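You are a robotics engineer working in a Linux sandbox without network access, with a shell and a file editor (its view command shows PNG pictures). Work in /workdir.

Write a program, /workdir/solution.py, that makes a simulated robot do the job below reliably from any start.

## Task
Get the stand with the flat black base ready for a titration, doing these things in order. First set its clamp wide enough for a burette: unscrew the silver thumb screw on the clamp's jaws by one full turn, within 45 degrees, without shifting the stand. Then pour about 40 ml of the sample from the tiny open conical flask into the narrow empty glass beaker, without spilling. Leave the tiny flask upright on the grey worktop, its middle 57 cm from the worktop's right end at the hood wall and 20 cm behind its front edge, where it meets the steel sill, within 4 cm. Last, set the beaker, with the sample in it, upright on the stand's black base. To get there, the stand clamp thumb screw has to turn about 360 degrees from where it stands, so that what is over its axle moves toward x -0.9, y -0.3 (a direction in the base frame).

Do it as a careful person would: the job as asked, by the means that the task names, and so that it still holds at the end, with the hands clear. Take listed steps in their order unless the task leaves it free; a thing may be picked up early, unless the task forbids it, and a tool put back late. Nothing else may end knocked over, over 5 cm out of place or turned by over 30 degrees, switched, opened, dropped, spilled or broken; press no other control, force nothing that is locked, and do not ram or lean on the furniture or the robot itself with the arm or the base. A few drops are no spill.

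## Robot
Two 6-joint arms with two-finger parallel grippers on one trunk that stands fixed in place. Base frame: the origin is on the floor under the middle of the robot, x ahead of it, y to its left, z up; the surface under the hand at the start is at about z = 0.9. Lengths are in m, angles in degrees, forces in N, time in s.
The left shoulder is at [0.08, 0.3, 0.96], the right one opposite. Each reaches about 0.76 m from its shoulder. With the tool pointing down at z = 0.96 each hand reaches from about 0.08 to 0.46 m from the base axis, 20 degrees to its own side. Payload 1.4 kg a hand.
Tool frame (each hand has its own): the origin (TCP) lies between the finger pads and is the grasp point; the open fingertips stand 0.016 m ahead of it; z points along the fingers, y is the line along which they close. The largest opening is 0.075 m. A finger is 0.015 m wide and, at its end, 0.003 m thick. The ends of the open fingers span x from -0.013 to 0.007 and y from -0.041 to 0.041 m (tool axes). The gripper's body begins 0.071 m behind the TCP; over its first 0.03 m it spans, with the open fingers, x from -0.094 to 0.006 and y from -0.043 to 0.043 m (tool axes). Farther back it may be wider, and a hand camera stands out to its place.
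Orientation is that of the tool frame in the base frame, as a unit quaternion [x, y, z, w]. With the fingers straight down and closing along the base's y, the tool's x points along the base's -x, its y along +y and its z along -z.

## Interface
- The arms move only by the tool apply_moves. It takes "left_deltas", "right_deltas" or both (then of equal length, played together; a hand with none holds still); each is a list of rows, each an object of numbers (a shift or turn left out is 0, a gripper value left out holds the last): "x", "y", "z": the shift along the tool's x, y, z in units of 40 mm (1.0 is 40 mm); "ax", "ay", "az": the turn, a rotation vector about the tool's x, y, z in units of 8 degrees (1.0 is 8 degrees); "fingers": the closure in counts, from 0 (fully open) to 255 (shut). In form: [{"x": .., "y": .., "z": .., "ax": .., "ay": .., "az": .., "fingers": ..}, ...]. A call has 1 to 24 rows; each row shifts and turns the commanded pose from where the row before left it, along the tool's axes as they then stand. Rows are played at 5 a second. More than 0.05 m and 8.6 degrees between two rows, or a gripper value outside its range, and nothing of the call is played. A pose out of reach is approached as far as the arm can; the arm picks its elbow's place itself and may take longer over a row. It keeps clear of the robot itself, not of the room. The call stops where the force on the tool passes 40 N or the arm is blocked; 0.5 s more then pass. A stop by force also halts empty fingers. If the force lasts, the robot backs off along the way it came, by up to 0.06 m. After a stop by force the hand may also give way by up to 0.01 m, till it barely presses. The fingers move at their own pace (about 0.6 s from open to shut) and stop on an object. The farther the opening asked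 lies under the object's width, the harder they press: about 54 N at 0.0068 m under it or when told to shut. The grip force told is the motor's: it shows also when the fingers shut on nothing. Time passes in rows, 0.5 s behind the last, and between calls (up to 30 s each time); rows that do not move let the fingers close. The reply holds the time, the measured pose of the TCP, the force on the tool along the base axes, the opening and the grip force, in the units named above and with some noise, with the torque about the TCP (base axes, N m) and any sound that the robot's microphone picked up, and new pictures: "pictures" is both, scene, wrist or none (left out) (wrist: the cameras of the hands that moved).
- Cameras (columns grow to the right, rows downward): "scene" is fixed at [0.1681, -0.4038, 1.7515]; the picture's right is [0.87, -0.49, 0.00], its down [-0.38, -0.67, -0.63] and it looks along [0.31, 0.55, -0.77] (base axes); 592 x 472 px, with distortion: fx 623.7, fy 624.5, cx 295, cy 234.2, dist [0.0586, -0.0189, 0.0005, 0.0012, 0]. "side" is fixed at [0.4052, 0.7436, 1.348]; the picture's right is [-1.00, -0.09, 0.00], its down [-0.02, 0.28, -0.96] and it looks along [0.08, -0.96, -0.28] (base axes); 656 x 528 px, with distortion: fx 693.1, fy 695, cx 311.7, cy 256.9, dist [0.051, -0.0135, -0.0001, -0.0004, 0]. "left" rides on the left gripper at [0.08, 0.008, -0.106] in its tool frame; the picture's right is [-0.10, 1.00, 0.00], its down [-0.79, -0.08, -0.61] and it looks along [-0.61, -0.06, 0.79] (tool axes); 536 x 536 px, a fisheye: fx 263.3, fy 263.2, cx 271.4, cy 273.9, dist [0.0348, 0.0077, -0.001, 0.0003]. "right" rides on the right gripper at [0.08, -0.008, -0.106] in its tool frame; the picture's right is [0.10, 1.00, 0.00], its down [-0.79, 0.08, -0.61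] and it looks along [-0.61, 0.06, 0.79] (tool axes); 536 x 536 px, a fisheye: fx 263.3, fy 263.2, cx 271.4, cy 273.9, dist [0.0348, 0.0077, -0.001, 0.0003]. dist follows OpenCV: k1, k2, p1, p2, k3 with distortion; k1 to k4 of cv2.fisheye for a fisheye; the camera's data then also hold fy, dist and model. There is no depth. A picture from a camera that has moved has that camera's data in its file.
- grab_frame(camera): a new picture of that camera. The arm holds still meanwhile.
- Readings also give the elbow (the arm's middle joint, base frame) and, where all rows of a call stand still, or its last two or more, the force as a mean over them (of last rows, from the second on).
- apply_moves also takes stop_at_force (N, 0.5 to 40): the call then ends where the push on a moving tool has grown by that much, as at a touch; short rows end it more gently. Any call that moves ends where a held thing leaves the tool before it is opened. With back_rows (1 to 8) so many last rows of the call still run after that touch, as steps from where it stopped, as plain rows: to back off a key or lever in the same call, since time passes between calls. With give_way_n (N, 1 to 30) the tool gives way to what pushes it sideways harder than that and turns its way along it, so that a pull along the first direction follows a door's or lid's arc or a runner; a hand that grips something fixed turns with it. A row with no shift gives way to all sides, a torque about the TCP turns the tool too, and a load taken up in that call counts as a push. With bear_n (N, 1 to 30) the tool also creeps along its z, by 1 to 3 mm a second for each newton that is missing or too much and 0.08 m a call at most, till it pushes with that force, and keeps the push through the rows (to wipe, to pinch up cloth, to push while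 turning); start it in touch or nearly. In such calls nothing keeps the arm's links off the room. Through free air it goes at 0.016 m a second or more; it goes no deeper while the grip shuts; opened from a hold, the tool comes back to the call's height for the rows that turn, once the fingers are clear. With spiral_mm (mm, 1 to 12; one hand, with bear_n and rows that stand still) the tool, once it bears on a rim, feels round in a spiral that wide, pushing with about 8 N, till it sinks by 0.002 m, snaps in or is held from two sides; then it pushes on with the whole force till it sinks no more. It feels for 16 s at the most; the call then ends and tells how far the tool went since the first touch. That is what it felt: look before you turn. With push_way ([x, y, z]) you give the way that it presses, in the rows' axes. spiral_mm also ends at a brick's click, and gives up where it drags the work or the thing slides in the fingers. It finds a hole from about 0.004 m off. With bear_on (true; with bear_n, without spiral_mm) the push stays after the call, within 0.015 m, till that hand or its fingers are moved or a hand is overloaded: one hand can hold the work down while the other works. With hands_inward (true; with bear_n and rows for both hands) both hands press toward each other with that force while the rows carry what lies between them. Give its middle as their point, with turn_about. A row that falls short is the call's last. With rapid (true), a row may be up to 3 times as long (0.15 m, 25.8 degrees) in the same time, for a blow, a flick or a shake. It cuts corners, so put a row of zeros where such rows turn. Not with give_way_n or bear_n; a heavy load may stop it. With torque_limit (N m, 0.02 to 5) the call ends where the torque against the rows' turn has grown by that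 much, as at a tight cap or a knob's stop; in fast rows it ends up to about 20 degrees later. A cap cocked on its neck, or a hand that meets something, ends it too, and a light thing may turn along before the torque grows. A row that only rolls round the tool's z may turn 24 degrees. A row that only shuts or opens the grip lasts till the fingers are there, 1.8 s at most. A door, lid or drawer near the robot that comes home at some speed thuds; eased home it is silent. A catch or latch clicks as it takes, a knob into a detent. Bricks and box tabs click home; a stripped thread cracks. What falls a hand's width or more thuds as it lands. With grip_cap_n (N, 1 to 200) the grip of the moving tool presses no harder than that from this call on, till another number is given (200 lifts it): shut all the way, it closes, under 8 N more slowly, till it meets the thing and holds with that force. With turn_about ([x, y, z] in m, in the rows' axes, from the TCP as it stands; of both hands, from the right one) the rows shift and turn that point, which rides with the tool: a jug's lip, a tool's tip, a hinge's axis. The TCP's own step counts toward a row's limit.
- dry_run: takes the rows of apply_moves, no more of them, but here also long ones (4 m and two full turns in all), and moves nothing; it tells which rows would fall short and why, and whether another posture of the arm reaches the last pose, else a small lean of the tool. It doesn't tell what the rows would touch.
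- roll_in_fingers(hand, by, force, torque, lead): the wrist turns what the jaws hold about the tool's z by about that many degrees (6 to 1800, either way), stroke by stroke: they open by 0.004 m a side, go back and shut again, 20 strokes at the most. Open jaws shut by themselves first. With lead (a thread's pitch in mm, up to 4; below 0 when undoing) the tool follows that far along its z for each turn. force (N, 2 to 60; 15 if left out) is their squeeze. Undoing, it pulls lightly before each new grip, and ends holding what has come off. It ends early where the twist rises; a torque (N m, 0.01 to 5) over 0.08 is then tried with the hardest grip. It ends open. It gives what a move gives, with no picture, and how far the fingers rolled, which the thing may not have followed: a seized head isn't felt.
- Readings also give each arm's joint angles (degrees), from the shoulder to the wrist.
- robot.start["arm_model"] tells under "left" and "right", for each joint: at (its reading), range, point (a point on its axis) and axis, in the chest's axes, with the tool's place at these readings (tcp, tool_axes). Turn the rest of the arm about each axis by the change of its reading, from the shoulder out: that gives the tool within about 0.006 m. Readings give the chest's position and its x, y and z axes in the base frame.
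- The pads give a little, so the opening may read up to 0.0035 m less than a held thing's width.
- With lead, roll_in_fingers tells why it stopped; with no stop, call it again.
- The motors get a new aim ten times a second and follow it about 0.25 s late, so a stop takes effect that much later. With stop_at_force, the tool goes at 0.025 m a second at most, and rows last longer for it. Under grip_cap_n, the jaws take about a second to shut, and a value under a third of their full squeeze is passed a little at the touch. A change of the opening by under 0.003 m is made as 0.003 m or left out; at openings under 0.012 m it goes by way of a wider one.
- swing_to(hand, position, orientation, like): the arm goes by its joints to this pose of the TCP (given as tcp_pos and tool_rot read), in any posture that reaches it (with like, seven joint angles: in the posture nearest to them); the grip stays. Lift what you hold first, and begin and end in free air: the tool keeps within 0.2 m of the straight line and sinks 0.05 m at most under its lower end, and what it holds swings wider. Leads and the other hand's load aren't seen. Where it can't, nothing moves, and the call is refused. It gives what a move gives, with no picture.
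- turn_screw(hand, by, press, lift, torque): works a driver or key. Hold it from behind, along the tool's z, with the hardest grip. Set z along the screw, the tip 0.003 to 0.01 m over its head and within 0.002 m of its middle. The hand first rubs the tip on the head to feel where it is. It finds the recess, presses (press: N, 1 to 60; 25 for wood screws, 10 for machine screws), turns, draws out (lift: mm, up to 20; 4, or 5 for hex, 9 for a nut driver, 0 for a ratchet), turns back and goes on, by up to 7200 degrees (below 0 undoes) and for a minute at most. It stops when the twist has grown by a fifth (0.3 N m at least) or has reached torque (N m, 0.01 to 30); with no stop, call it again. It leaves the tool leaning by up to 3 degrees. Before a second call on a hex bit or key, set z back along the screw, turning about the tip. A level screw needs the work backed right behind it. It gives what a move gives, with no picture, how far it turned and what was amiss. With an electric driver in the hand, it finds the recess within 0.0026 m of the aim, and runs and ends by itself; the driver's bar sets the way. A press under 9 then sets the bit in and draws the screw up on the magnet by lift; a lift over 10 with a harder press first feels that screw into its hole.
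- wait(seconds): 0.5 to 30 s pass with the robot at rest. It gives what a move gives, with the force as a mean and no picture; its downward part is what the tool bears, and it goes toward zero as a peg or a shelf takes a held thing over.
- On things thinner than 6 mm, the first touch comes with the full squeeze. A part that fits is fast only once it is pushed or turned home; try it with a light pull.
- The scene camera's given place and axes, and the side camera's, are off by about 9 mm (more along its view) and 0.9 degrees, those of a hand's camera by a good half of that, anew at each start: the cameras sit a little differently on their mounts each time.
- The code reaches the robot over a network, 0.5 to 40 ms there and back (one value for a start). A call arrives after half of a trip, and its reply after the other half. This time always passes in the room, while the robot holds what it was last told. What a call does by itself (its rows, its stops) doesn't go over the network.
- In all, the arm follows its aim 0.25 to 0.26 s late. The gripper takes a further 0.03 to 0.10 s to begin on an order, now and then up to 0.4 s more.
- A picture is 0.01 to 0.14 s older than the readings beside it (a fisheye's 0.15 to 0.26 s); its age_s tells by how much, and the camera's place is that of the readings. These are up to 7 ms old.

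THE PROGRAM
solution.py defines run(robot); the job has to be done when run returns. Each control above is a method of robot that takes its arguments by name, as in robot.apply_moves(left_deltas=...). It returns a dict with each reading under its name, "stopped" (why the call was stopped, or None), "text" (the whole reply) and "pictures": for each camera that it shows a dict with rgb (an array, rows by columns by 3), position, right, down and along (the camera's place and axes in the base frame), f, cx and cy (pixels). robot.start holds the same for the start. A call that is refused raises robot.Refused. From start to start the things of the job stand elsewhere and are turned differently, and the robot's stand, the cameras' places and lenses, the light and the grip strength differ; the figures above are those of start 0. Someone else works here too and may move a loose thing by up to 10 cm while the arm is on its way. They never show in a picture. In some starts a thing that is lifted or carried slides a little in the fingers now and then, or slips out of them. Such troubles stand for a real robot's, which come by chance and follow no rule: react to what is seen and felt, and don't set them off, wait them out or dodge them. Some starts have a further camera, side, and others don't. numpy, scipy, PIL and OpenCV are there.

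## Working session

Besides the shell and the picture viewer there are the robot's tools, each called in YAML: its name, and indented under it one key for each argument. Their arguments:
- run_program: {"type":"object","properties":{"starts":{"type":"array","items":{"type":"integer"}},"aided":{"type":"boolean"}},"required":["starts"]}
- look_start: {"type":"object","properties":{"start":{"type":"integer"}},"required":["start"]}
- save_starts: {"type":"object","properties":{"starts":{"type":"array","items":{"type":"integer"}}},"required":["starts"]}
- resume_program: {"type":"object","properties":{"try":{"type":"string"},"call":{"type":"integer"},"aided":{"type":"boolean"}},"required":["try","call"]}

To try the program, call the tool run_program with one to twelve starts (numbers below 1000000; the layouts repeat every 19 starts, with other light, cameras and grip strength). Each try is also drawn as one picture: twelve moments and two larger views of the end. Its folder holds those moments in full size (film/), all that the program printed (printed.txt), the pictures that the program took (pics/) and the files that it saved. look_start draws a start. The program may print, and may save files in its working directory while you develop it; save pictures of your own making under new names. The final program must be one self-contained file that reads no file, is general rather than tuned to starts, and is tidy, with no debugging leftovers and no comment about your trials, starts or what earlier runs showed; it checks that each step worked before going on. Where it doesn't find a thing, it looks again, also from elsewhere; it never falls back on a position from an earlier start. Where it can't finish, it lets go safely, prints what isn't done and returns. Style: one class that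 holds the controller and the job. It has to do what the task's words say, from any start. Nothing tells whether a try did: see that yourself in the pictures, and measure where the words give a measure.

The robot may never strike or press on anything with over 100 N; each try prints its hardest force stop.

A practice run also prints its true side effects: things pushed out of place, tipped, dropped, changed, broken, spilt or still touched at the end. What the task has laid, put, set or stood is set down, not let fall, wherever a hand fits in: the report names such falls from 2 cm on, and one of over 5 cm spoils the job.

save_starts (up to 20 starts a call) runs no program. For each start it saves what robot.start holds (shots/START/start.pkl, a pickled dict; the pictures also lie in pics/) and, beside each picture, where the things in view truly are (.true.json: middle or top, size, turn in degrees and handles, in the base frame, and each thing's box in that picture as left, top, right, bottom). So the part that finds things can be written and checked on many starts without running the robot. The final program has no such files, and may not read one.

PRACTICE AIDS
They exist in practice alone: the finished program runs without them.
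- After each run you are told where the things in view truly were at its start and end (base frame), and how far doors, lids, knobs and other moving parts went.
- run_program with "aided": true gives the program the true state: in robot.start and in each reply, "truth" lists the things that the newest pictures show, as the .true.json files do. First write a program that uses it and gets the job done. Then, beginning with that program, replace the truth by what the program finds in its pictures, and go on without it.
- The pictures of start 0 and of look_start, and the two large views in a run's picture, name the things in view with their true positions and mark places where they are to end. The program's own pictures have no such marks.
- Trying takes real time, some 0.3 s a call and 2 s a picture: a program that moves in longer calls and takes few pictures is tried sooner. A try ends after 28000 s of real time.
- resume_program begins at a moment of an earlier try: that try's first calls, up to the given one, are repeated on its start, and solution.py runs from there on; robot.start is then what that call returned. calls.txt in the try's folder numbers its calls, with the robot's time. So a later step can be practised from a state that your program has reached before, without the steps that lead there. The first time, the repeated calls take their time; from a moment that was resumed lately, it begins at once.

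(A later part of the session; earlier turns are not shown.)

```bash
cat /workdir/runs/006_start0/dbg.txt
```

```text
base 1.2660526 [ 0.5195 -0.0595  0.9149  0.0089] 0.891259685403546
wing 0.61132133 0.5981533 [-0.0015  0.0035 -0.003 ] 162
tip [ 15.16     7.3619 -11.6384]
start seen 159 [0.  2.5] 0.68 TRUE 0.0 159.0 [0.553, -0.08, 1.11] 0.1 84.2
   steer [  1.   12.  -11.6] [  2.4  10.5 -13.5] [-0.23 -0.59  0.73 -0.39  0.59 -0.25] [-1.8, -0.6, -0.9]
   steer [  1.   12.  -11.6] [  1.   11.8 -11.8] [ 0.11 -0.53  0.66 -0.4   0.34 -0.12] [-2.3, 0.3, -1.0]
ready seen 159 [0.5 1. ] 0.65 TRUE 0.0 159.0 [0.553, -0.08, 1.11] 0.1 86.7
   lower 7.0 [-0.8 13.   7. ] 0.037 0.0 [-2.0, 0.3, -1.1]
   steer [1. 6. 7.] [2.  5.3 7.3] [-0.18 -0.49  0.48 -0.17 -0.06  0.39] [-2.4, -1.7, -2.1]
   steer [1. 6. 7.] [0.6 5.4 7.1] [-0.02 -0.46  0.46 -0.19  0.66  0.17] [-1.0, -1.2, -0.9]
   steer [1. 6. 7.] [2.1 5.5 6.7] [ 0.12 -0.46  0.46 -0.19  0.78 -0.02] [-4.0, 0.3, -1.9]
   steer [1. 6. 7.] [0.4 6.1 5.2] [ 0.16 -0.43  0.46 -0.69  0.3  -0.3 ] [-3.6, 0.0, -1.8]
   steer [1. 1. 7.] [-2.6  2.1  9.1] [-0.01 -0.42  0.39 -0.07 -1.04 -0.18] [-4.3, -0.9, -2.3]
poke 1 seen 162 [3. 3.] 0.52 TRUE 0.4 159.4 [0.553, -0.08, 1.11] 0.1 92.7
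   steer [ 1. -4.  7.] [-4.5  1.2  5.6] [-0.24 -0.84  0.24  0.6  -2.53  0.37] [-3.4, -3.0, 1.2]
poke -4 seen 165 [ 0.  -0.5] 0.65 TRUE 5.0 164.0 [0.554, -0.08, 1.11] 0.1 94.0
   steer [ 1. -8.  7.] [-2.1 -3.8  2.6] [-0.32 -1.25 -0.16  1.   -1.6   0.43] [-4.7, -3.8, 1.9]
poke -8 seen 138 [-3. -2.] 0.32 TRUE 8.2 167.2 [0.559, -0.08, 1.11] 0.1 95.5
   steer [ 1. 12.  8.] [1.1 8.2 8.9] [ 0.18 -0.72  0.16 -0.2   0.3  -0.47] [-2.8, 0.1, -0.8]
back seen 129 [-3.   1.5] 0.47 TRUE 8.3 167.3 [0.559, -0.08, 1.11] 0.1 97.4
   lower -14.0 [ 3.2  5.6 -8.9] 0.075 0.1 [-3.2, 0.1, 0.3]
   steer [ 1.   4.  -8.9] [ 3.7  3.5 -8.3] [-0.46 -0.51  0.17 -0.09 -0.35  0.16] [-2.9, -0.4, -0.8]
   steer [ 1.   4.  -8.9] [ 0.5  3.5 -8.8] [-0.15 -0.47  0.27 -0.38  0.27  0.42] [-6.4, -0.7, -2.3]
   steer [ 1.   4.  -8.9] [ 1.9  3.8 -9.4] [ 0.06 -0.45  0.27 -0.48  0.42  0.22] [-4.4, -1.1, -1.1]
   steer [ 1.   4.  -8.9] [ 1.4  3.6 -8.5] [ 0.11 -0.42  0.25 -0.49  0.54  0.09] [0.3, 0.7, 1.1]
over seen 108 [3. 2.] 0.58 TRUE 8.3 167.3 [0.559, -0.08, 1.11] 0.1 101.9
   lower 0.0 [-0.5  4.8  0.9] 0.058 0.1 [-1.0, 0.0, 0.7]
press 0 seen 111 [2.5 2. ] 0.52 TRUE 8.3 167.3 [0.559, -0.08, 1.11] 0.1 103.2
   lower 4.0 [-0.9  5.2  3.6] 0.0521 0.0 [-0.7, -0.3, -0.1]
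press 4 seen 108 [ 2. -2.] 0.46 TRUE 8.3 167.3 [0.559, -0.08, 1.11] 0.1 104.1
   lower 8.0 [-0.7  5.5  7.8] 0.0429 0.1 [-1.8, 0.4, -0.1]
press 8 seen 135 [-3.   1.5] 0.46 TRUE 8.3 167.3 [0.559, -0.08, 1.11] 0.1 105.2
   steer [1. 6. 7.] [1.6 6.  6.9] [ 0.03 -0.42  0.28 -0.37  0.15 -0.06] [-3.6, 0.4, -1.6]
   steer [1. 1. 7.] [2.7 0.5 6.4] [-0.29 -0.34  0.23 -0.59 -0.21  0.48] [-0.3, -1.3, 2.2]
poke 1 seen 168 [-3. -3.] 0.36 TRUE 8.3 167.3 [0.559, -0.08, 1.11] 0.1 107.0
   steer [ 1. -4.  7.] [ 1.3 -3.8  8.8] [-0.4  -0.32  0.16  0.   -0.56  0.21] [-1.1, -0.9, -0.8]
poke -4 seen 171 [-3.  -2.5] 0.32 TRUE 8.3 167.3 [0.559, -0.08, 1.11] 0.1 108.1
   steer [ 1. -8.  7.] [ 1.  -7.9  8.2] [-0.44 -0.27  0.11  0.31 -1.    0.32] [-1.6, -1.3, 1.0]
poke -8 seen 126 [-3.  3.] 0.27 TRUE 24.3 3.3000000000000007 [0.559, -0.08, 1.11] 0.1 109.2
   steer [ 1. 12.  8.] [ 1.2 12.1  7.1] [ 0.13 -0.35  0.26 -0.07  0.32 -0.33] [-5.2, 0.3, -3.9]
back seen 111 [ 2.5 -0.5] 0.55 TRUE 24.3 3.3000000000000007 [0.559, -0.08, 1.11] 0.1 111.3
   lower -14.0 [ 3.9 10.8 -9. ] 0.075 0.0 [-3.5, -0.1, -1.3]
   steer [ 1.  4. -9.] [ 2.7  3.8 -9.7] [-0.32 -0.32  0.15 -0.18 -0.29  0.41] [0.0, -1.6, 1.5]
   steer [ 1.  4. -9.] [ 0.8  4.1 -9.1] [-0.22 -0.33  0.11 -0.18  0.16 -0.02] [2.3, -0.6, 2.3]
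over seen 102 [-2.   2.5] 0.52 TRUE 24.3 3.3000000000000007 [0.559, -0.08, 1.11] 0.1 114.7
   lower 0.0 [-0.1  4.8  0. ] 0.057 0.1 [-2.5, -0.6, -0.5]
press 0 seen 105 [3. 3.] 0.51 TRUE 24.3 3.3000000000000007 [0.559, -0.08, 1.11] 0.1 116.0
   lower 4.0 [-0.6  5.   3.2] 0.049 0.0 [1.4, -0.1, 0.0]
press 4 seen 114 [-1.5 -2.5] 0.5 TRUE 24.3 3.3000000000000007 [0.559, -0.08, 1.11] 0.1 117.1
   lower 8.0 [-1.3  5.4  9. ] 0.039 0.1 [-1.5, -0.2, -0.1]
press 8 seen 111 [-3. -3.] 0.5 TRUE 24.3 3.3000000000000007 [0.559, -0.08, 1.11] 0.1 118.2
   steer [1. 6. 7.] [0.2 6.  7.1] [ 0.28 -0.33  0.13 -0.16  0.43  0.28] [-0.9, 0.2, -0.4]
   steer [1. 1. 7.] [1.5 0.5 6.8] [-0.18 -0.25  0.12 -0.36 -0.23  0.41] [-4.8, -2.0, -1.6]
poke 1 seen 24 [ 0. -3.] 0.35 TRUE 24.3 3.3000000000000007 [0.559, -0.08, 1.11] 0.1 120.2
   steer [ 1. -4.  7.] [ 1.2 -3.7  6.5] [-0.16 -0.3   0.1  -0.29 -0.07  0.1 ] [3.7, 0.9, 3.2]
poke -4 seen 3 [-3. -3.] 0.31 TRUE 24.3 3.3000000000000007 [0.559, -0.08, 1.11] 0.1 121.3
   steer [ 1. -8.  7.] [ 2.3 -8.5  8.5] [-0.31 -0.22  0.01  0.04 -0.27  0.49] [-4.0, -1.4, -2.3]
poke -8 seen 141 [-2.5 -2. ] 0.29 TRUE 24.6 3.6000000000000014 [0.559, -0.08, 1.11] 0.1 122.3
   steer [ 1. 12.  8.] [ 1.2 11.5  8.5] [ 0.2  -0.26  0.18 -0.09  0.56 -0.55] [-2.5, 0.5, -2.1]
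back seen 111 [ 2.5 -0.5] 0.53 TRUE 24.6 3.6000000000000014 [0.559, -0.08, 1.11] 0.1 124.4
end seen 84 [-3.  -0.5] 0.44 TRUE 24.6 3.6000000000000014 [0.559, -0.08, 1.11] 0.1 129.0
end seen 9 [-1. -3.] 0.48 TRUE 24.6 3.6000000000000014 [0.559, -0.08, 1.11] 0.1 131.1
end seen 78 [3. 2.] 0.64 TRUE 24.6 3.6000000000000014 [0.559, -0.08, 1.11] 0.1 134.2
```

```bash
cd /workdir/dev; ls -la; wc -l *.py; cat g.py
```

```text
total 113608
drwxr-xr-x 2 agent agent      4096 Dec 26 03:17 .
drwxr-xr-x 8 agent agent      4096 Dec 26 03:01 ..
-rw-r--r-- 1 agent agent      2530 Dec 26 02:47 base.py
-rw-r--r-- 1 agent agent      2051 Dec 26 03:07 bm.py
-rwxr-xr-x 1 agent agent        93 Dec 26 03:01 build.sh
-rw-r--r-- 1 agent agent      3008 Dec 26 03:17 c.py
-rw-r--r-- 1 agent agent       766 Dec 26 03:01 dry.py
-rw-r--r-- 1 agent agent      1118 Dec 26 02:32 e1.py
-rw-r--r-- 1 agent agent      1854 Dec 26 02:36 e2.py
-rw-r--r-- 1 agent agent      1316 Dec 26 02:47 e3.py
-rw-r--r-- 1 agent agent      1816 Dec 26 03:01 e5.py
-rw-r--r-- 1 agent agent      1802 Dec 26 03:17 e6.py
-rw-r--r-- 1 agent agent      1050 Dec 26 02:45 err1.py
-rw-r--r-- 1 agent agent      1950 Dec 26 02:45 err2.py
-rw-r--r-- 1 agent agent       417 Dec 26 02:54 f1.py
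-rw-r--r-- 1 agent agent       411 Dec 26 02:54 f2.py
-rw-r--r-- 1 agent agent       362 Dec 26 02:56 f3.py
-rw-r--r-- 1 agent agent      3036 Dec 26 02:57 fm.py
-rw-r--r-- 1 agent agent      4735 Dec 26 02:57 g.py
-rw-r--r-- 1 agent agent       976 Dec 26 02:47 gauge.py
-rw-r--r-- 1 agent agent    179177 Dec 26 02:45 groups.pkl
-rw-r--r-- 1 agent agent       537 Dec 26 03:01 harness.py
-rw-r--r-- 1 agent agent     15651 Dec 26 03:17 k.py
-rw-r--r-- 1 agent agent      1869 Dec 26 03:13 ld.py
-rw-r--r-- 1 agent agent      3596 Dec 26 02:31 lib.py
-rw-r--r-- 1 agent agent  11408258 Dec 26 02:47 map.pkl
-rw-r--r-- 1 agent agent      1179 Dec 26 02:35 mont.py
-rw-r--r-- 1 agent agent      1093 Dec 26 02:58 mounts.pkl
-rw-r--r-- 1 agent agent       781 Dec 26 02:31 reach.py
-rw-r--r-- 1 agent agent       750 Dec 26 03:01 rp.py
-rw-r--r-- 1 agent agent      7843 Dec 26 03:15 s.py
-rw-r--r-- 1 agent agent      4844 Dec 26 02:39 sfm.py
-rw-r--r-- 1 agent agent 102020091 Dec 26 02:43 sfm1.pkl
-rw-r--r-- 1 agent agent   2474022 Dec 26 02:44 sfm2.pkl
-rw-r--r-- 1 agent agent      1933 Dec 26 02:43 sfm2.py
-rw-r--r-- 1 agent agent      1082 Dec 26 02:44 sfm3.py
-rw-r--r-- 1 agent agent       719 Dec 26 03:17 sv.py
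-rw-r--r-- 1 agent agent       633 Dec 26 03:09 t5.py
-rw-r--r-- 1 agent agent       792 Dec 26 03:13 t6.py
-rw-r--r-- 1 agent agent      1080 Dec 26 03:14 t7.py
-rw-r--r-- 1 agent agent       652 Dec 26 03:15 t8.py
-rw-r--r-- 1 agent agent      1326 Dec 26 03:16 t9.py
-rw-r--r-- 1 agent agent      1211 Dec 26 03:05 tp.py
-rw-r--r-- 1 agent agent     46290 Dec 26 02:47 views.pkl
-rw-r--r-- 1 agent agent      1436 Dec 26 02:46 vw.py
-rw-r--r-- 1 agent agent      2395 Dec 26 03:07 wm.py
   37 base.py
   32 bm.py
   43 c.py
   17 dry.py
   24 e1.py
   43 e2.py
   25 e3.py
   27 e5.py
   28 e6.py
   18 err1.py
   29 err2.py
    8 f1.py
    8 f2.py
    7 f3.py
   54 fm.py
  120 g.py
   12 gauge.py
   15 harness.py
  283 k.py
   32 ld.py
   70 lib.py
   22 mont.py
   16 reach.py
   17 rp.py
  124 s.py
   83 sfm.py
   33 sfm2.py
   17 sfm3.py
   14 sv.py
   12 t5.py
   10 t6.py
   17 t7.py
   11 t8.py
   20 t9.py
   17 tp.py
   26 vw.py
   41 wm.py
 1412 total
import copy
from types import SimpleNamespace as Record

import cv2
import numpy as np
from scipy import ndimage, optimize, sparse
from scipy.sparse.csgraph import connected_components
from scipy.spatial.transform import Rotation

X, Y, Z = np.eye(3)


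def unit(v):
    v = np.asarray(v, float)
    return v / np.maximum(np.linalg.norm(v, axis=-1, keepdims=True), 1e-12)


def rot(vector):
    return cv2.Rodrigues(np.asarray(vector, float))[0]


def rotvec(matrix):
    return Rotation.from_matrix(matrix).as_rotvec()


def turn(axis, degrees):
    return rot(np.asarray(axis, float) * np.radians(degrees))


def aim(yaw, pitch, roll=0.0):
    """Tool axes for fingers that point along yaw and dip by pitch; unrolled, the camera hangs below."""
    return turn(Z, yaw) @ turn(Y, pitch + 90) @ turn(Z, roll)


def grid(*axes):
    return np.stack(np.meshgrid(*axes, indexing="ij"), -1).reshape(-1, len(axes))


def span(reach, step):
    count = round(reach / step)
    return np.arange(-count, count + 1) * step


def make_view(picture):
    axes = np.column_stack([picture["right"], picture["down"], picture["along"]])
    rgb = np.asarray(picture["rgb"])
    return Record(rgb=rgb, grey=rgb.astype(np.float32).mean(2), p=np.array(picture["position"], float),
                  R=Rotation.from_matrix(axes).as_matrix(), f=np.array([picture["f"], picture.get("fy", picture["f"])]),
                  c=np.array([picture["cx"], picture["cy"]]), k=np.array(picture.get("dist", np.zeros(5)), float),
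                  fisheye=picture.get("model") == "fisheye")


def placed(view, p, R):
    other = copy.copy(view)
    other.p, other.R = p, R
    return other


def project(view, points):
    local, k = (np.asarray(points, float) - view.p) @ view.R, view.k
    if view.fisheye:
        radius = np.hypot(local[..., 0], local[..., 1]) + 1e-12
        angle = np.arctan2(radius, local[..., 2])
        flat = local[..., :2] * (angle * np.polyval([*k[3::-1], 1], angle ** 2) / radius)[..., None]
    else:
        x, y = np.moveaxis(local[..., :2] / np.maximum(local[..., 2:], 1e-3), -1, 0)
        square = x * x + y * y
        gain = np.polyval([k[4], k[1], k[0], 1], np.minimum(square, 1.5))
        flat = np.stack([x * gain + 2 * k[2] * x * y + k[3] * (square + 2 * x * x),
                         y * gain + 2 * k[3] * x * y + k[2] * (square + 2 * y * y)], -1)
    return flat * view.f + view.c


def bearings(view, pixels):
    """Unit rays through the pixels, in the camera's axes."""
    flat = (np.asarray(pixels, float) - view.c) / view.f
    if not view.fisheye:
        flat = cv2.undistortPoints(flat.reshape(-1, 1, 2), np.eye(3), view.k).reshape(flat.shape)
        return unit(np.concatenate([flat, np.ones_like(flat[..., :1])], -1))
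    angle = radius = np.linalg.norm(flat, axis=-1, keepdims=True)
    for _ in range(10):
        angle = radius / np.polyval([*view.k[3::-1], 1], angle ** 2)
    return np.concatenate([unit(flat) * np.sin(angle), np.cos(angle)], -1)


def sample(image, pixels, outside=0.0):
    return ndimage.map_coordinates(image, [pixels[..., 1], pixels[..., 0]], order=1, cval=outside)


def along_line(corners, step):
    """Points and directions, about step apart, on the straight pieces between the corners."""
    points, ways = [], []
    for a, b in zip(corners[:-1], corners[1:]):
        a, b = np.asarray(a, float), np.asarray(b, float)
        count = max(1, round(np.linalg.norm(b - a) / step))
        points.append(a + np.outer((np.arange(count) + 0.5) / count, b - a))
        ways.append(np.tile(unit(b - a), (count, 1)))
    return np.vstack(points), np.vstack(ways)


def trace(view, points, ways):
    """Pixels of an outline and its normals there, which point to the right of the way it runs."""
    pixels = project(view, points)
    ahead = unit(project(view, points + 1e-4 * ways) - pixels)
    return pixels, np.stack([-ahead[..., 1], ahead[..., 0]], -1)


def step_across(image, pixels, normals, half=1.0):
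    """How much brighter the image is on the normals' side; zero where it is unknown."""
    return np.nan_to_num(sample(image, pixels + half * normals, np.nan) - sample(image, pixels - half * normals, np.nan))


def snap_to_edges(image, pixels, normals, reach, signed=True):
    """The strongest step within reach along each normal: its pixel and its height."""
    offsets = span(reach, 0.25)
    steps = step_across(image, pixels[:, None] + offsets[:, None] * normals[:, None], normals[:, None])
    steps = ndimage.gaussian_filter1d(steps if signed else np.abs(steps), 2.0, axis=1, mode="nearest")
    best = steps.argmax(1)
    inner = (best > 0) & (best < len(offsets) - 1)
    return pixels + offsets[best, None] * normals, np.maximum(steps.max(1), 0) * inner
```

```bash
cd /workdir/dev; cat k.py
```

```text
HANDS = ("left", "right")
JOINTS = [0, 1, 3, 4, 5, 6]
OPEN = 0.075
FINGER_OUTLINE = np.array([[7, 21.5, -49.2], [7, 6.4, -12.9], [5.3, 2.5, 16], [5.3, 0, 16],
                           [-7.7, 0, 16], [-37.2, 0.6, -22]]) / 1000
FINGER_PARTS = (np.array([[6, 0, 16], [6, 3, 16], [-7, 0, 16], [7, 0, -13], [7, 7, -13], [-31, 0, -13]]) / 1000,
                np.array([[7, 0, -13], [7, 7, -13], [-31, 0, -13], [7, 23, -50], [7, 0, -70], [7, 23, -70], [-90, 0, -65]]) / 1000)
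GRIPPER_BODY = grid([-0.09, 0.008], [-0.045, 0.045], [-0.056, -0.16])
# An arm's errors: six joint offsets (rad), six joint compliances (rad per N m), turn and shift of its camera.
ERROR_MEAN = np.r_[np.zeros(6), np.radians([0, 0.04, 0.05, 0.55, 0.55, 0.55]), np.zeros(6)]
ERROR_SPREAD = np.r_[np.radians([1.5] * 6 + [0.01, 0.02, 0.04, 0.15, 0.25, 0.3] + [0.4] * 3), [0.008] * 3]

WORKTOP = 0.9
BASE_HEIGHT = 0.018
BASE_TOP = np.array([0.0915, 0.0577, 0.0])  # half length, half width, depth under the top
BASE_FOOT = np.array([0.0974, 0.064, 0.013])
SCREW_TOP_MOVES = unit([-0.92, -0.31, 0])
WING = np.array([0.0088, 0.0048, 0.0012])  # half length, half width along the axle, half thickness
WING_OVER_BASE = np.array([0.034, -0.031, 0.193])
SLACK = -0.012 * (np.hypot(*np.meshgrid(span(2.5, 0.5), span(2.5, 0.5))) ** 2)[None]
FINGERTIP = np.array([0.0053, 0.0, 0.016])
STEERING = [0, 4, 5]
STEERING_SLACK = np.radians([0.06, 9, 9, 9, 0.08, 0.25])
JOINT_LAG = np.radians([0.12, 0.55, 0.55, 0.55, 0.2, 0.25])


class Trouble(Exception):
    """A step that did not work."""


class TitrationSetup:
    def __init__(self, robot):
        self.robot = robot
        self.reading = dict(robot.start)
        self.arms = {hand: self.model_arm(hand) for hand in HANDS}
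        self.views = []
        self.calibrated = False

    # ---- Arm model

    def model_arm(self, hand):
        model, chest = self.reading["arm_model"][hand], np.array(self.reading["chest position"])
        return Record(home=np.radians(model["at"])[JOINTS], limits=np.radians(model["range"])[JOINTS],
                      axes=unit(np.array(model["axis"])[JOINTS]), points=np.array(model["point"])[JOINTS] + chest,
                      tcp=np.array(model["tcp"]) + chest,
                      R=Rotation.from_matrix(np.transpose(model["tool_axes"])).as_matrix(),
                      command=self.read_pose(hand), errors=ERROR_MEAN.copy(), mount=None)

    def read_pose(self, hand):
        return (np.array(self.reading[hand + "_tcp_pos"]),
                Rotation.from_quat(self.reading[hand + "_tool_rot"]).as_matrix())

    def joints(self, hand):
        return np.radians(self.reading[hand + "_joint angles"])[JOINTS]

    def chain(self, hand, q):
        """The tool's place and axes at these joint angles, and a point on each joint's axis with that axis."""
        arm, R, shift, points, axes = self.arms[hand], np.eye(3), np.zeros(3), [], []
        for axis, point, angle in zip(arm.axes, arm.points, q - arm.home):
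            points.append(R @ point + shift)
            axes.append(R @ axis)
            R = R @ rot(axis * angle)
            shift = points[-1] - R @ point
        return R @ arm.tcp + shift, R @ arm.R, np.array(points), np.array(axes)

    def solve_joints(self, hand, p, R, q, margin=3.0):
        limits = self.arms[hand].limits + np.radians(margin) * np.column_stack([[1, 1, 6, 1, 1, 1], -np.ones(6)])
        for _ in range(60):
            place, axes_now, points, axes = self.chain(hand, q)
            miss = np.r_[p - place, 0.2 * rotvec(R @ axes_now.T)]
            if np.linalg.norm(miss) < 2e-5:
                return q
            slope = np.vstack([np.cross(axes, place - points).T, 0.2 * axes.T])
            step = np.linalg.solve(slope.T @ slope + 1e-4 * np.eye(6), slope.T @ miss)
            q = np.clip(q + step * min(1, 0.4 / np.abs(step).max()), *limits.T)
        raise Trouble(f"the {hand} hand does not reach {np.round(p, 3)}")

    def gravity_torques(self, hand, q):
        p, R, points, axes = self.chain(hand, q)
        centres = np.vstack([(points[1:4] + points[2:5]) / 2, points[4], p + R @ [-0.044, 0, -0.11]])
        weights = np.outer([1.2, 0.9, 0.45, 0.4, 0.8], -9.81 * Z)
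        return np.array([axes[j] @ np.cross(centres - points[j], weights)[max(j - 1, 0):].sum(0) for j in range(6)])

    def bend(self, hand, q):
        """By how much the links stand off the angles that the motors read."""
        errors = self.arms[hand].errors
        return errors[:6] + errors[6:12] * self.gravity_torques(hand, q)

    def modelled_pose(self, hand, q):
        return self.chain(hand, q + self.bend(hand, q))[:2]

    def exact_joints(self, hand):
        """Joint angles refined by the finer reading of the tool's pose."""
        q, (p, R) = self.joints(hand), self.read_pose(hand)
        place, axes_now, points, axes = self.chain(hand, q)
        slope = np.vstack([np.cross(axes, place - points).T, 0.1 * axes.T])
        return q + np.linalg.solve(slope.T @ slope + 0.03 * np.eye(6), slope.T @ np.r_[p - place, 0.1 * rotvec(R @ axes_now.T)])

    def pose(self, hand):
        """Where the tool truly is: the readings, corrected by the calibration."""
        return self.modelled_pose(hand, self.exact_joints(hand))

    def motor_angles(self, hand, p, R, near):
        """The joint readings at which the tool truly has this pose."""
        q = self.solve_joints(hand, p, R, near)
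        return q - self.bend(hand, q - self.bend(hand, q))

    # ---- Motion

    def call(self, control, **arguments):
        reply = getattr(self.robot, control)(**arguments)
        self.reading.update(reply)
        return reply

    def play(self, hand, poses, **options):
        """Commands the poses, given as the motors read them, one to a row. Tells whether all were played."""
        arm = self.arms[hand]
        for first in range(0, len(poses), 24):
            rows, (p0, R0) = [], arm.command
            for p, R in poses[first:first + 24]:
                steps = np.r_[R0.T @ (p - p0) / 0.04, np.degrees(rotvec(R0.T @ R)) / 8]
                rows.append(dict(zip(("x", "y", "z", "ax", "ay", "az"), map(float, steps))))
                p0, R0 = p, R
            stopped = self.call("apply_moves", **{hand + "_deltas": rows}, **options)["stopped"]
            arm.command = self.read_pose(hand) if stopped else (p0, R0)
            if stopped:
                return False
        return True

    def move(self, hand, p, R=None, speed=0.14, spin=26.0):
        """Takes the tool straight to a true pose, starting and ending gently."""
        R = self.pose(hand)[1] if R is None else R
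        p0, R0 = self.arms[hand].command
        p1, R1 = self.chain(hand, self.motor_angles(hand, np.asarray(p, float), R, self.joints(hand)))[:2]
        twist = rotvec(R0.T @ R1)
        count = int(np.ceil(5 * max(np.linalg.norm(p1 - p0) / speed, np.degrees(np.linalg.norm(twist)) / spin, 0.2)))
        shares = (1 - np.cos(np.pi * np.arange(1, count + 1) / count)) / 2
        poses, q = [(p0 + share * (p1 - p0), R0 @ rot(share * twist)) for share in shares], self.joints(hand)
        for place, axes in poses:
            q = self.solve_joints(hand, place, axes, q, margin=-1.0)
        if not self.play(hand, poses + poses[-1:]):
            raise Trouble(f"the {hand} arm was stopped on its way")

    def set_opening(self, hand, width, **options):
        row = {"fingers": float(np.clip(255 * (1 - width / OPEN), 0, 255))}
        self.call("apply_moves", **{hand + "_deltas": [row]}, **options)
        return self.reading[hand + "_grip_width"]

    # ---- Cameras and calibration

    def camera_pose(self, hand, p, R):
        arm = self.arms[hand]
        return p + R @ (arm.mount[0] + arm.errors[15:]), R @ rot(arm.errors[12:15]) @ arm.mount[1]

    def look(self, hand):
        """A picture of the hand's camera, at its true place once the arms are calibrated."""
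        view = make_view(self.call("grab_frame", camera=hand)["pictures"][hand])
        p, R = self.read_pose(hand)
        view.hand, view.q, view.opening = hand, self.exact_joints(hand), self.reading[hand + "_grip_width"]
        view.mount = R.T @ (view.p - p), R.T @ view.R
        if self.calibrated:
            view.p, view.R = self.camera_pose(hand, *self.pose(hand))
            self.blank_hand(view)
        return view

    def blank_hand(self, view):
        """Marks as unknown what the hand itself hides and what lies outside the lens's circle."""
        own = placed(view, *self.camera_pose(view.hand, np.zeros(3), np.eye(3)))
        rows, columns = np.indices(view.grey.shape)
        hidden = (np.hypot(columns - view.c[0], rows - view.c[1]) > 1.13 * view.f[0]).astype(np.uint8)
        parts = [GRIPPER_BODY] + [(part + view.opening / 2 * Y) * [1, side, 1] for part in FINGER_PARTS for side in (1, -1)]
        for corners in parts:
            filled = corners[:, None, None] + np.linspace(0, 1, 6)[:, None] * (corners[:, None] - corners[:, None, None])
            cv2.fillConvexPoly(hidden, cv2.convexHull(np.int32(np.round(project(own, filled.reshape(-1, 3))))), 1)
        view.grey = np.where(cv2.dilate(hidden, np.ones((3, 3))), np.float32("nan"), view.grey)

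    @staticmethod
    def describe(view):
        even = cv2.createCLAHE(2, (4, 4)).apply(view.grey.astype(np.uint8))
        spots, looks = cv2.SIFT_create(3000, contrastThreshold=0.015, enable_precise_upscale=True).detectAndCompute(even, None)
        view.rays = bearings(view, [spot.pt for spot in spots])
        view.looks = np.sqrt(looks / np.maximum(looks.sum(1, keepdims=True), 1))

    def fit_fingers(self, hand):
        """Finds the camera's true mount from the fingers' outline; keeps it and its weight for the adjustment."""
        arm = self.arms[hand]
        views = [view for view in self.views if view.hand == hand and view.opening > OPEN - 0.001]
        arm.mount = (np.mean([view.mount[0] for view in views], 0),
                     Rotation.from_matrix([view.mount[1] for view in views]).mean().as_matrix())
        image, corners = np.mean([view.grey for view in views], 0), FINGER_OUTLINE + OPEN / 2 * Y
        sides = along_line(corners, 0.0015), along_line(corners[::-1] * [1, -1, 1], 0.0015)
        points, ways = (np.vstack(part) for part in zip(*sides))

        def seen(error):
            return placed(views[0], arm.mount[0] + error[3:], rot(error[:3]) @ arm.mount[1])

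        shifts = grid(*[span(0.024, 0.002)] * 3)
        outlines = trace(seen(np.zeros(6)), points - shifts[:, None], ways)
        error = np.r_[0, 0, 0, shifts[step_across(ndimage.gaussian_filter(image, 2), *outlines, 2).mean(1).argmax()]]
        for reach in (6, 3, 2):
            pixels, normals = trace(seen(error), points, ways)
            edges, heights = snap_to_edges(image, pixels, normals, reach)
            fit = optimize.least_squares(
                lambda e: np.r_[((project(seen(e), points) - edges) * normals).sum(1) * np.minimum(heights / 25, 1) / 0.6,
                                e / ERROR_SPREAD[12:]], error, loss="soft_l1", x_scale=ERROR_SPREAD[12:])
            error = fit.x
        arm.errors[12:] = error
        arm.prior = np.r_[ERROR_MEAN[:12], error]
        arm.prior_weight = np.diag(ERROR_SPREAD ** -2.0)
        arm.prior_weight[12:, 12:] = fit.jac.T @ fit.jac

    @staticmethod
    def match(a, b, gate):
        """Pairs of features that look alike and lie within gate (rad) of each other's epipolar plane."""
        rays_a, rays_b = a.rays @ a.R.T, b.rays @ b.R.T
        planes = unit(np.cross(b.p - a.p, rays_a)).astype(np.float32)
        likeness = (a.looks @ b.looks.T) * (np.abs(planes @ rays_b.T.astype(np.float32)) < gate)
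        i, j = np.arange(len(rays_a)), likeness.argmax(1)
        best, mutual = likeness[i, j], likeness.argmax(0)[j] == i
        likeness[i, j] = 0
        good = mutual & (best > 0.88) & (1 - best < 0.6 * (1 - likeness.max(1)))
        if a.hand == b.hand:
            good &= np.linalg.norm(a.rays - b.rays[j], axis=1) > 0.01
        return np.column_stack([i, j[i]])[good]

    def adjust(self, pairs, tolerance):
        """One Gauss-Newton step on the cameras' poses and both arms' errors. Tells how many matches agree."""
        views, size, agreeing = self.views, 6 * len(self.views) + 36, 0
        normal, pull = np.zeros((size, size)), np.zeros(size)
        for a, b, matches in pairs:
            first, second = views[a].rays[matches[:, 0]] @ views[a].R.T, views[b].rays[matches[:, 1]] @ views[b].R.T
            base, planes = views[b].p - views[a].p, np.cross(first, second)
            scale = np.sqrt((np.cross(base, first) ** 2 + np.cross(base, second) ** 2).sum(1) + 0.05 * base @ base)
            misses, by_shift = planes @ base / scale, planes - np.outer(planes @ unit(base), unit(base))
            slope = np.hstack([np.cross(first, np.cross(second, base)), -by_shift,
                               np.cross(second, np.cross(base, first)), by_shift]) / scale[:, None]
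            weights, block = 1 / (1 + (misses / tolerance) ** 2) ** 2, np.r_[6 * a:6 * a + 6, 6 * b:6 * b + 6]
            normal[np.ix_(block, block)] += slope.T @ (slope * weights[:, None]) / tolerance ** 2
            pull[block] += slope.T @ (misses * weights) / tolerance ** 2
            agreeing += weights.sum()
        columns = {hand: slice(size - 36 + 18 * k, size - 18 + 18 * k) for k, hand in enumerate(HANDS)}
        trust = np.repeat([1 / np.radians(0.15), 1 / 0.001], 3)
        for k, view in enumerate(views):
            p, R, points, axes = self.chain(view.hand, view.q + self.bend(view.hand, view.q))
            eye, eye_axes = self.camera_pose(view.hand, p, R)
            by_joint = np.vstack([axes.T, np.cross(axes, eye - points).T])
            slope = np.zeros((6, size))
            slope[:, 6 * k:6 * k + 6] = np.eye(6)
            slope[:, columns[view.hand]] = -np.hstack([by_joint, by_joint * self.gravity_torques(view.hand, view.q),
                                                       np.kron(np.eye(2), R)])
            slope *= trust[:, None]
            normal += slope.T @ slope
            pull += slope.T @ (trust * np.r_[rotvec(view.R @ eye_axes.T), view.p - eye])
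        for hand, arm in self.arms.items():
            normal[columns[hand], columns[hand]] += arm.prior_weight
            pull[columns[hand]] += arm.prior_weight @ (arm.errors - arm.prior)
        step = -np.linalg.solve(normal, pull)
        for view, change in zip(views, step.reshape(-1, 6)):
            view.p, view.R = view.p + change[3:], rot(change[:3]) @ view.R
        for hand, arm in self.arms.items():
            arm.errors = arm.errors + step[columns[hand]]
        return agreeing

    def calibrate(self):
        """Works out the errors of both arms and their cameras from the survey's pictures."""
        views = self.views
        for hand in HANDS:
            self.fit_fingers(hand)
        for view in views:
            self.describe(view)
            view.p, view.R = self.camera_pose(view.hand, *self.modelled_pose(view.hand, view.q))
        for gate, tolerances in ((0.16, np.geomspace(0.08, 0.004, 25)), (0.02, np.geomspace(0.008, 0.003, 12))):
            pairs = [(a, b, self.match(views[a], views[b], gate)) for b in range(len(views)) for a in range(b)
                     if np.linalg.norm(views[a].p - views[b].p) > 0.02]
            for tolerance in tolerances:
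                agreeing = self.adjust(pairs, tolerance)
        if agreeing < 500:
            raise Trouble("the hand cameras see too little to calibrate the arms")
        self.calibrated = True
        for view in views:
            self.blank_hand(view)
```

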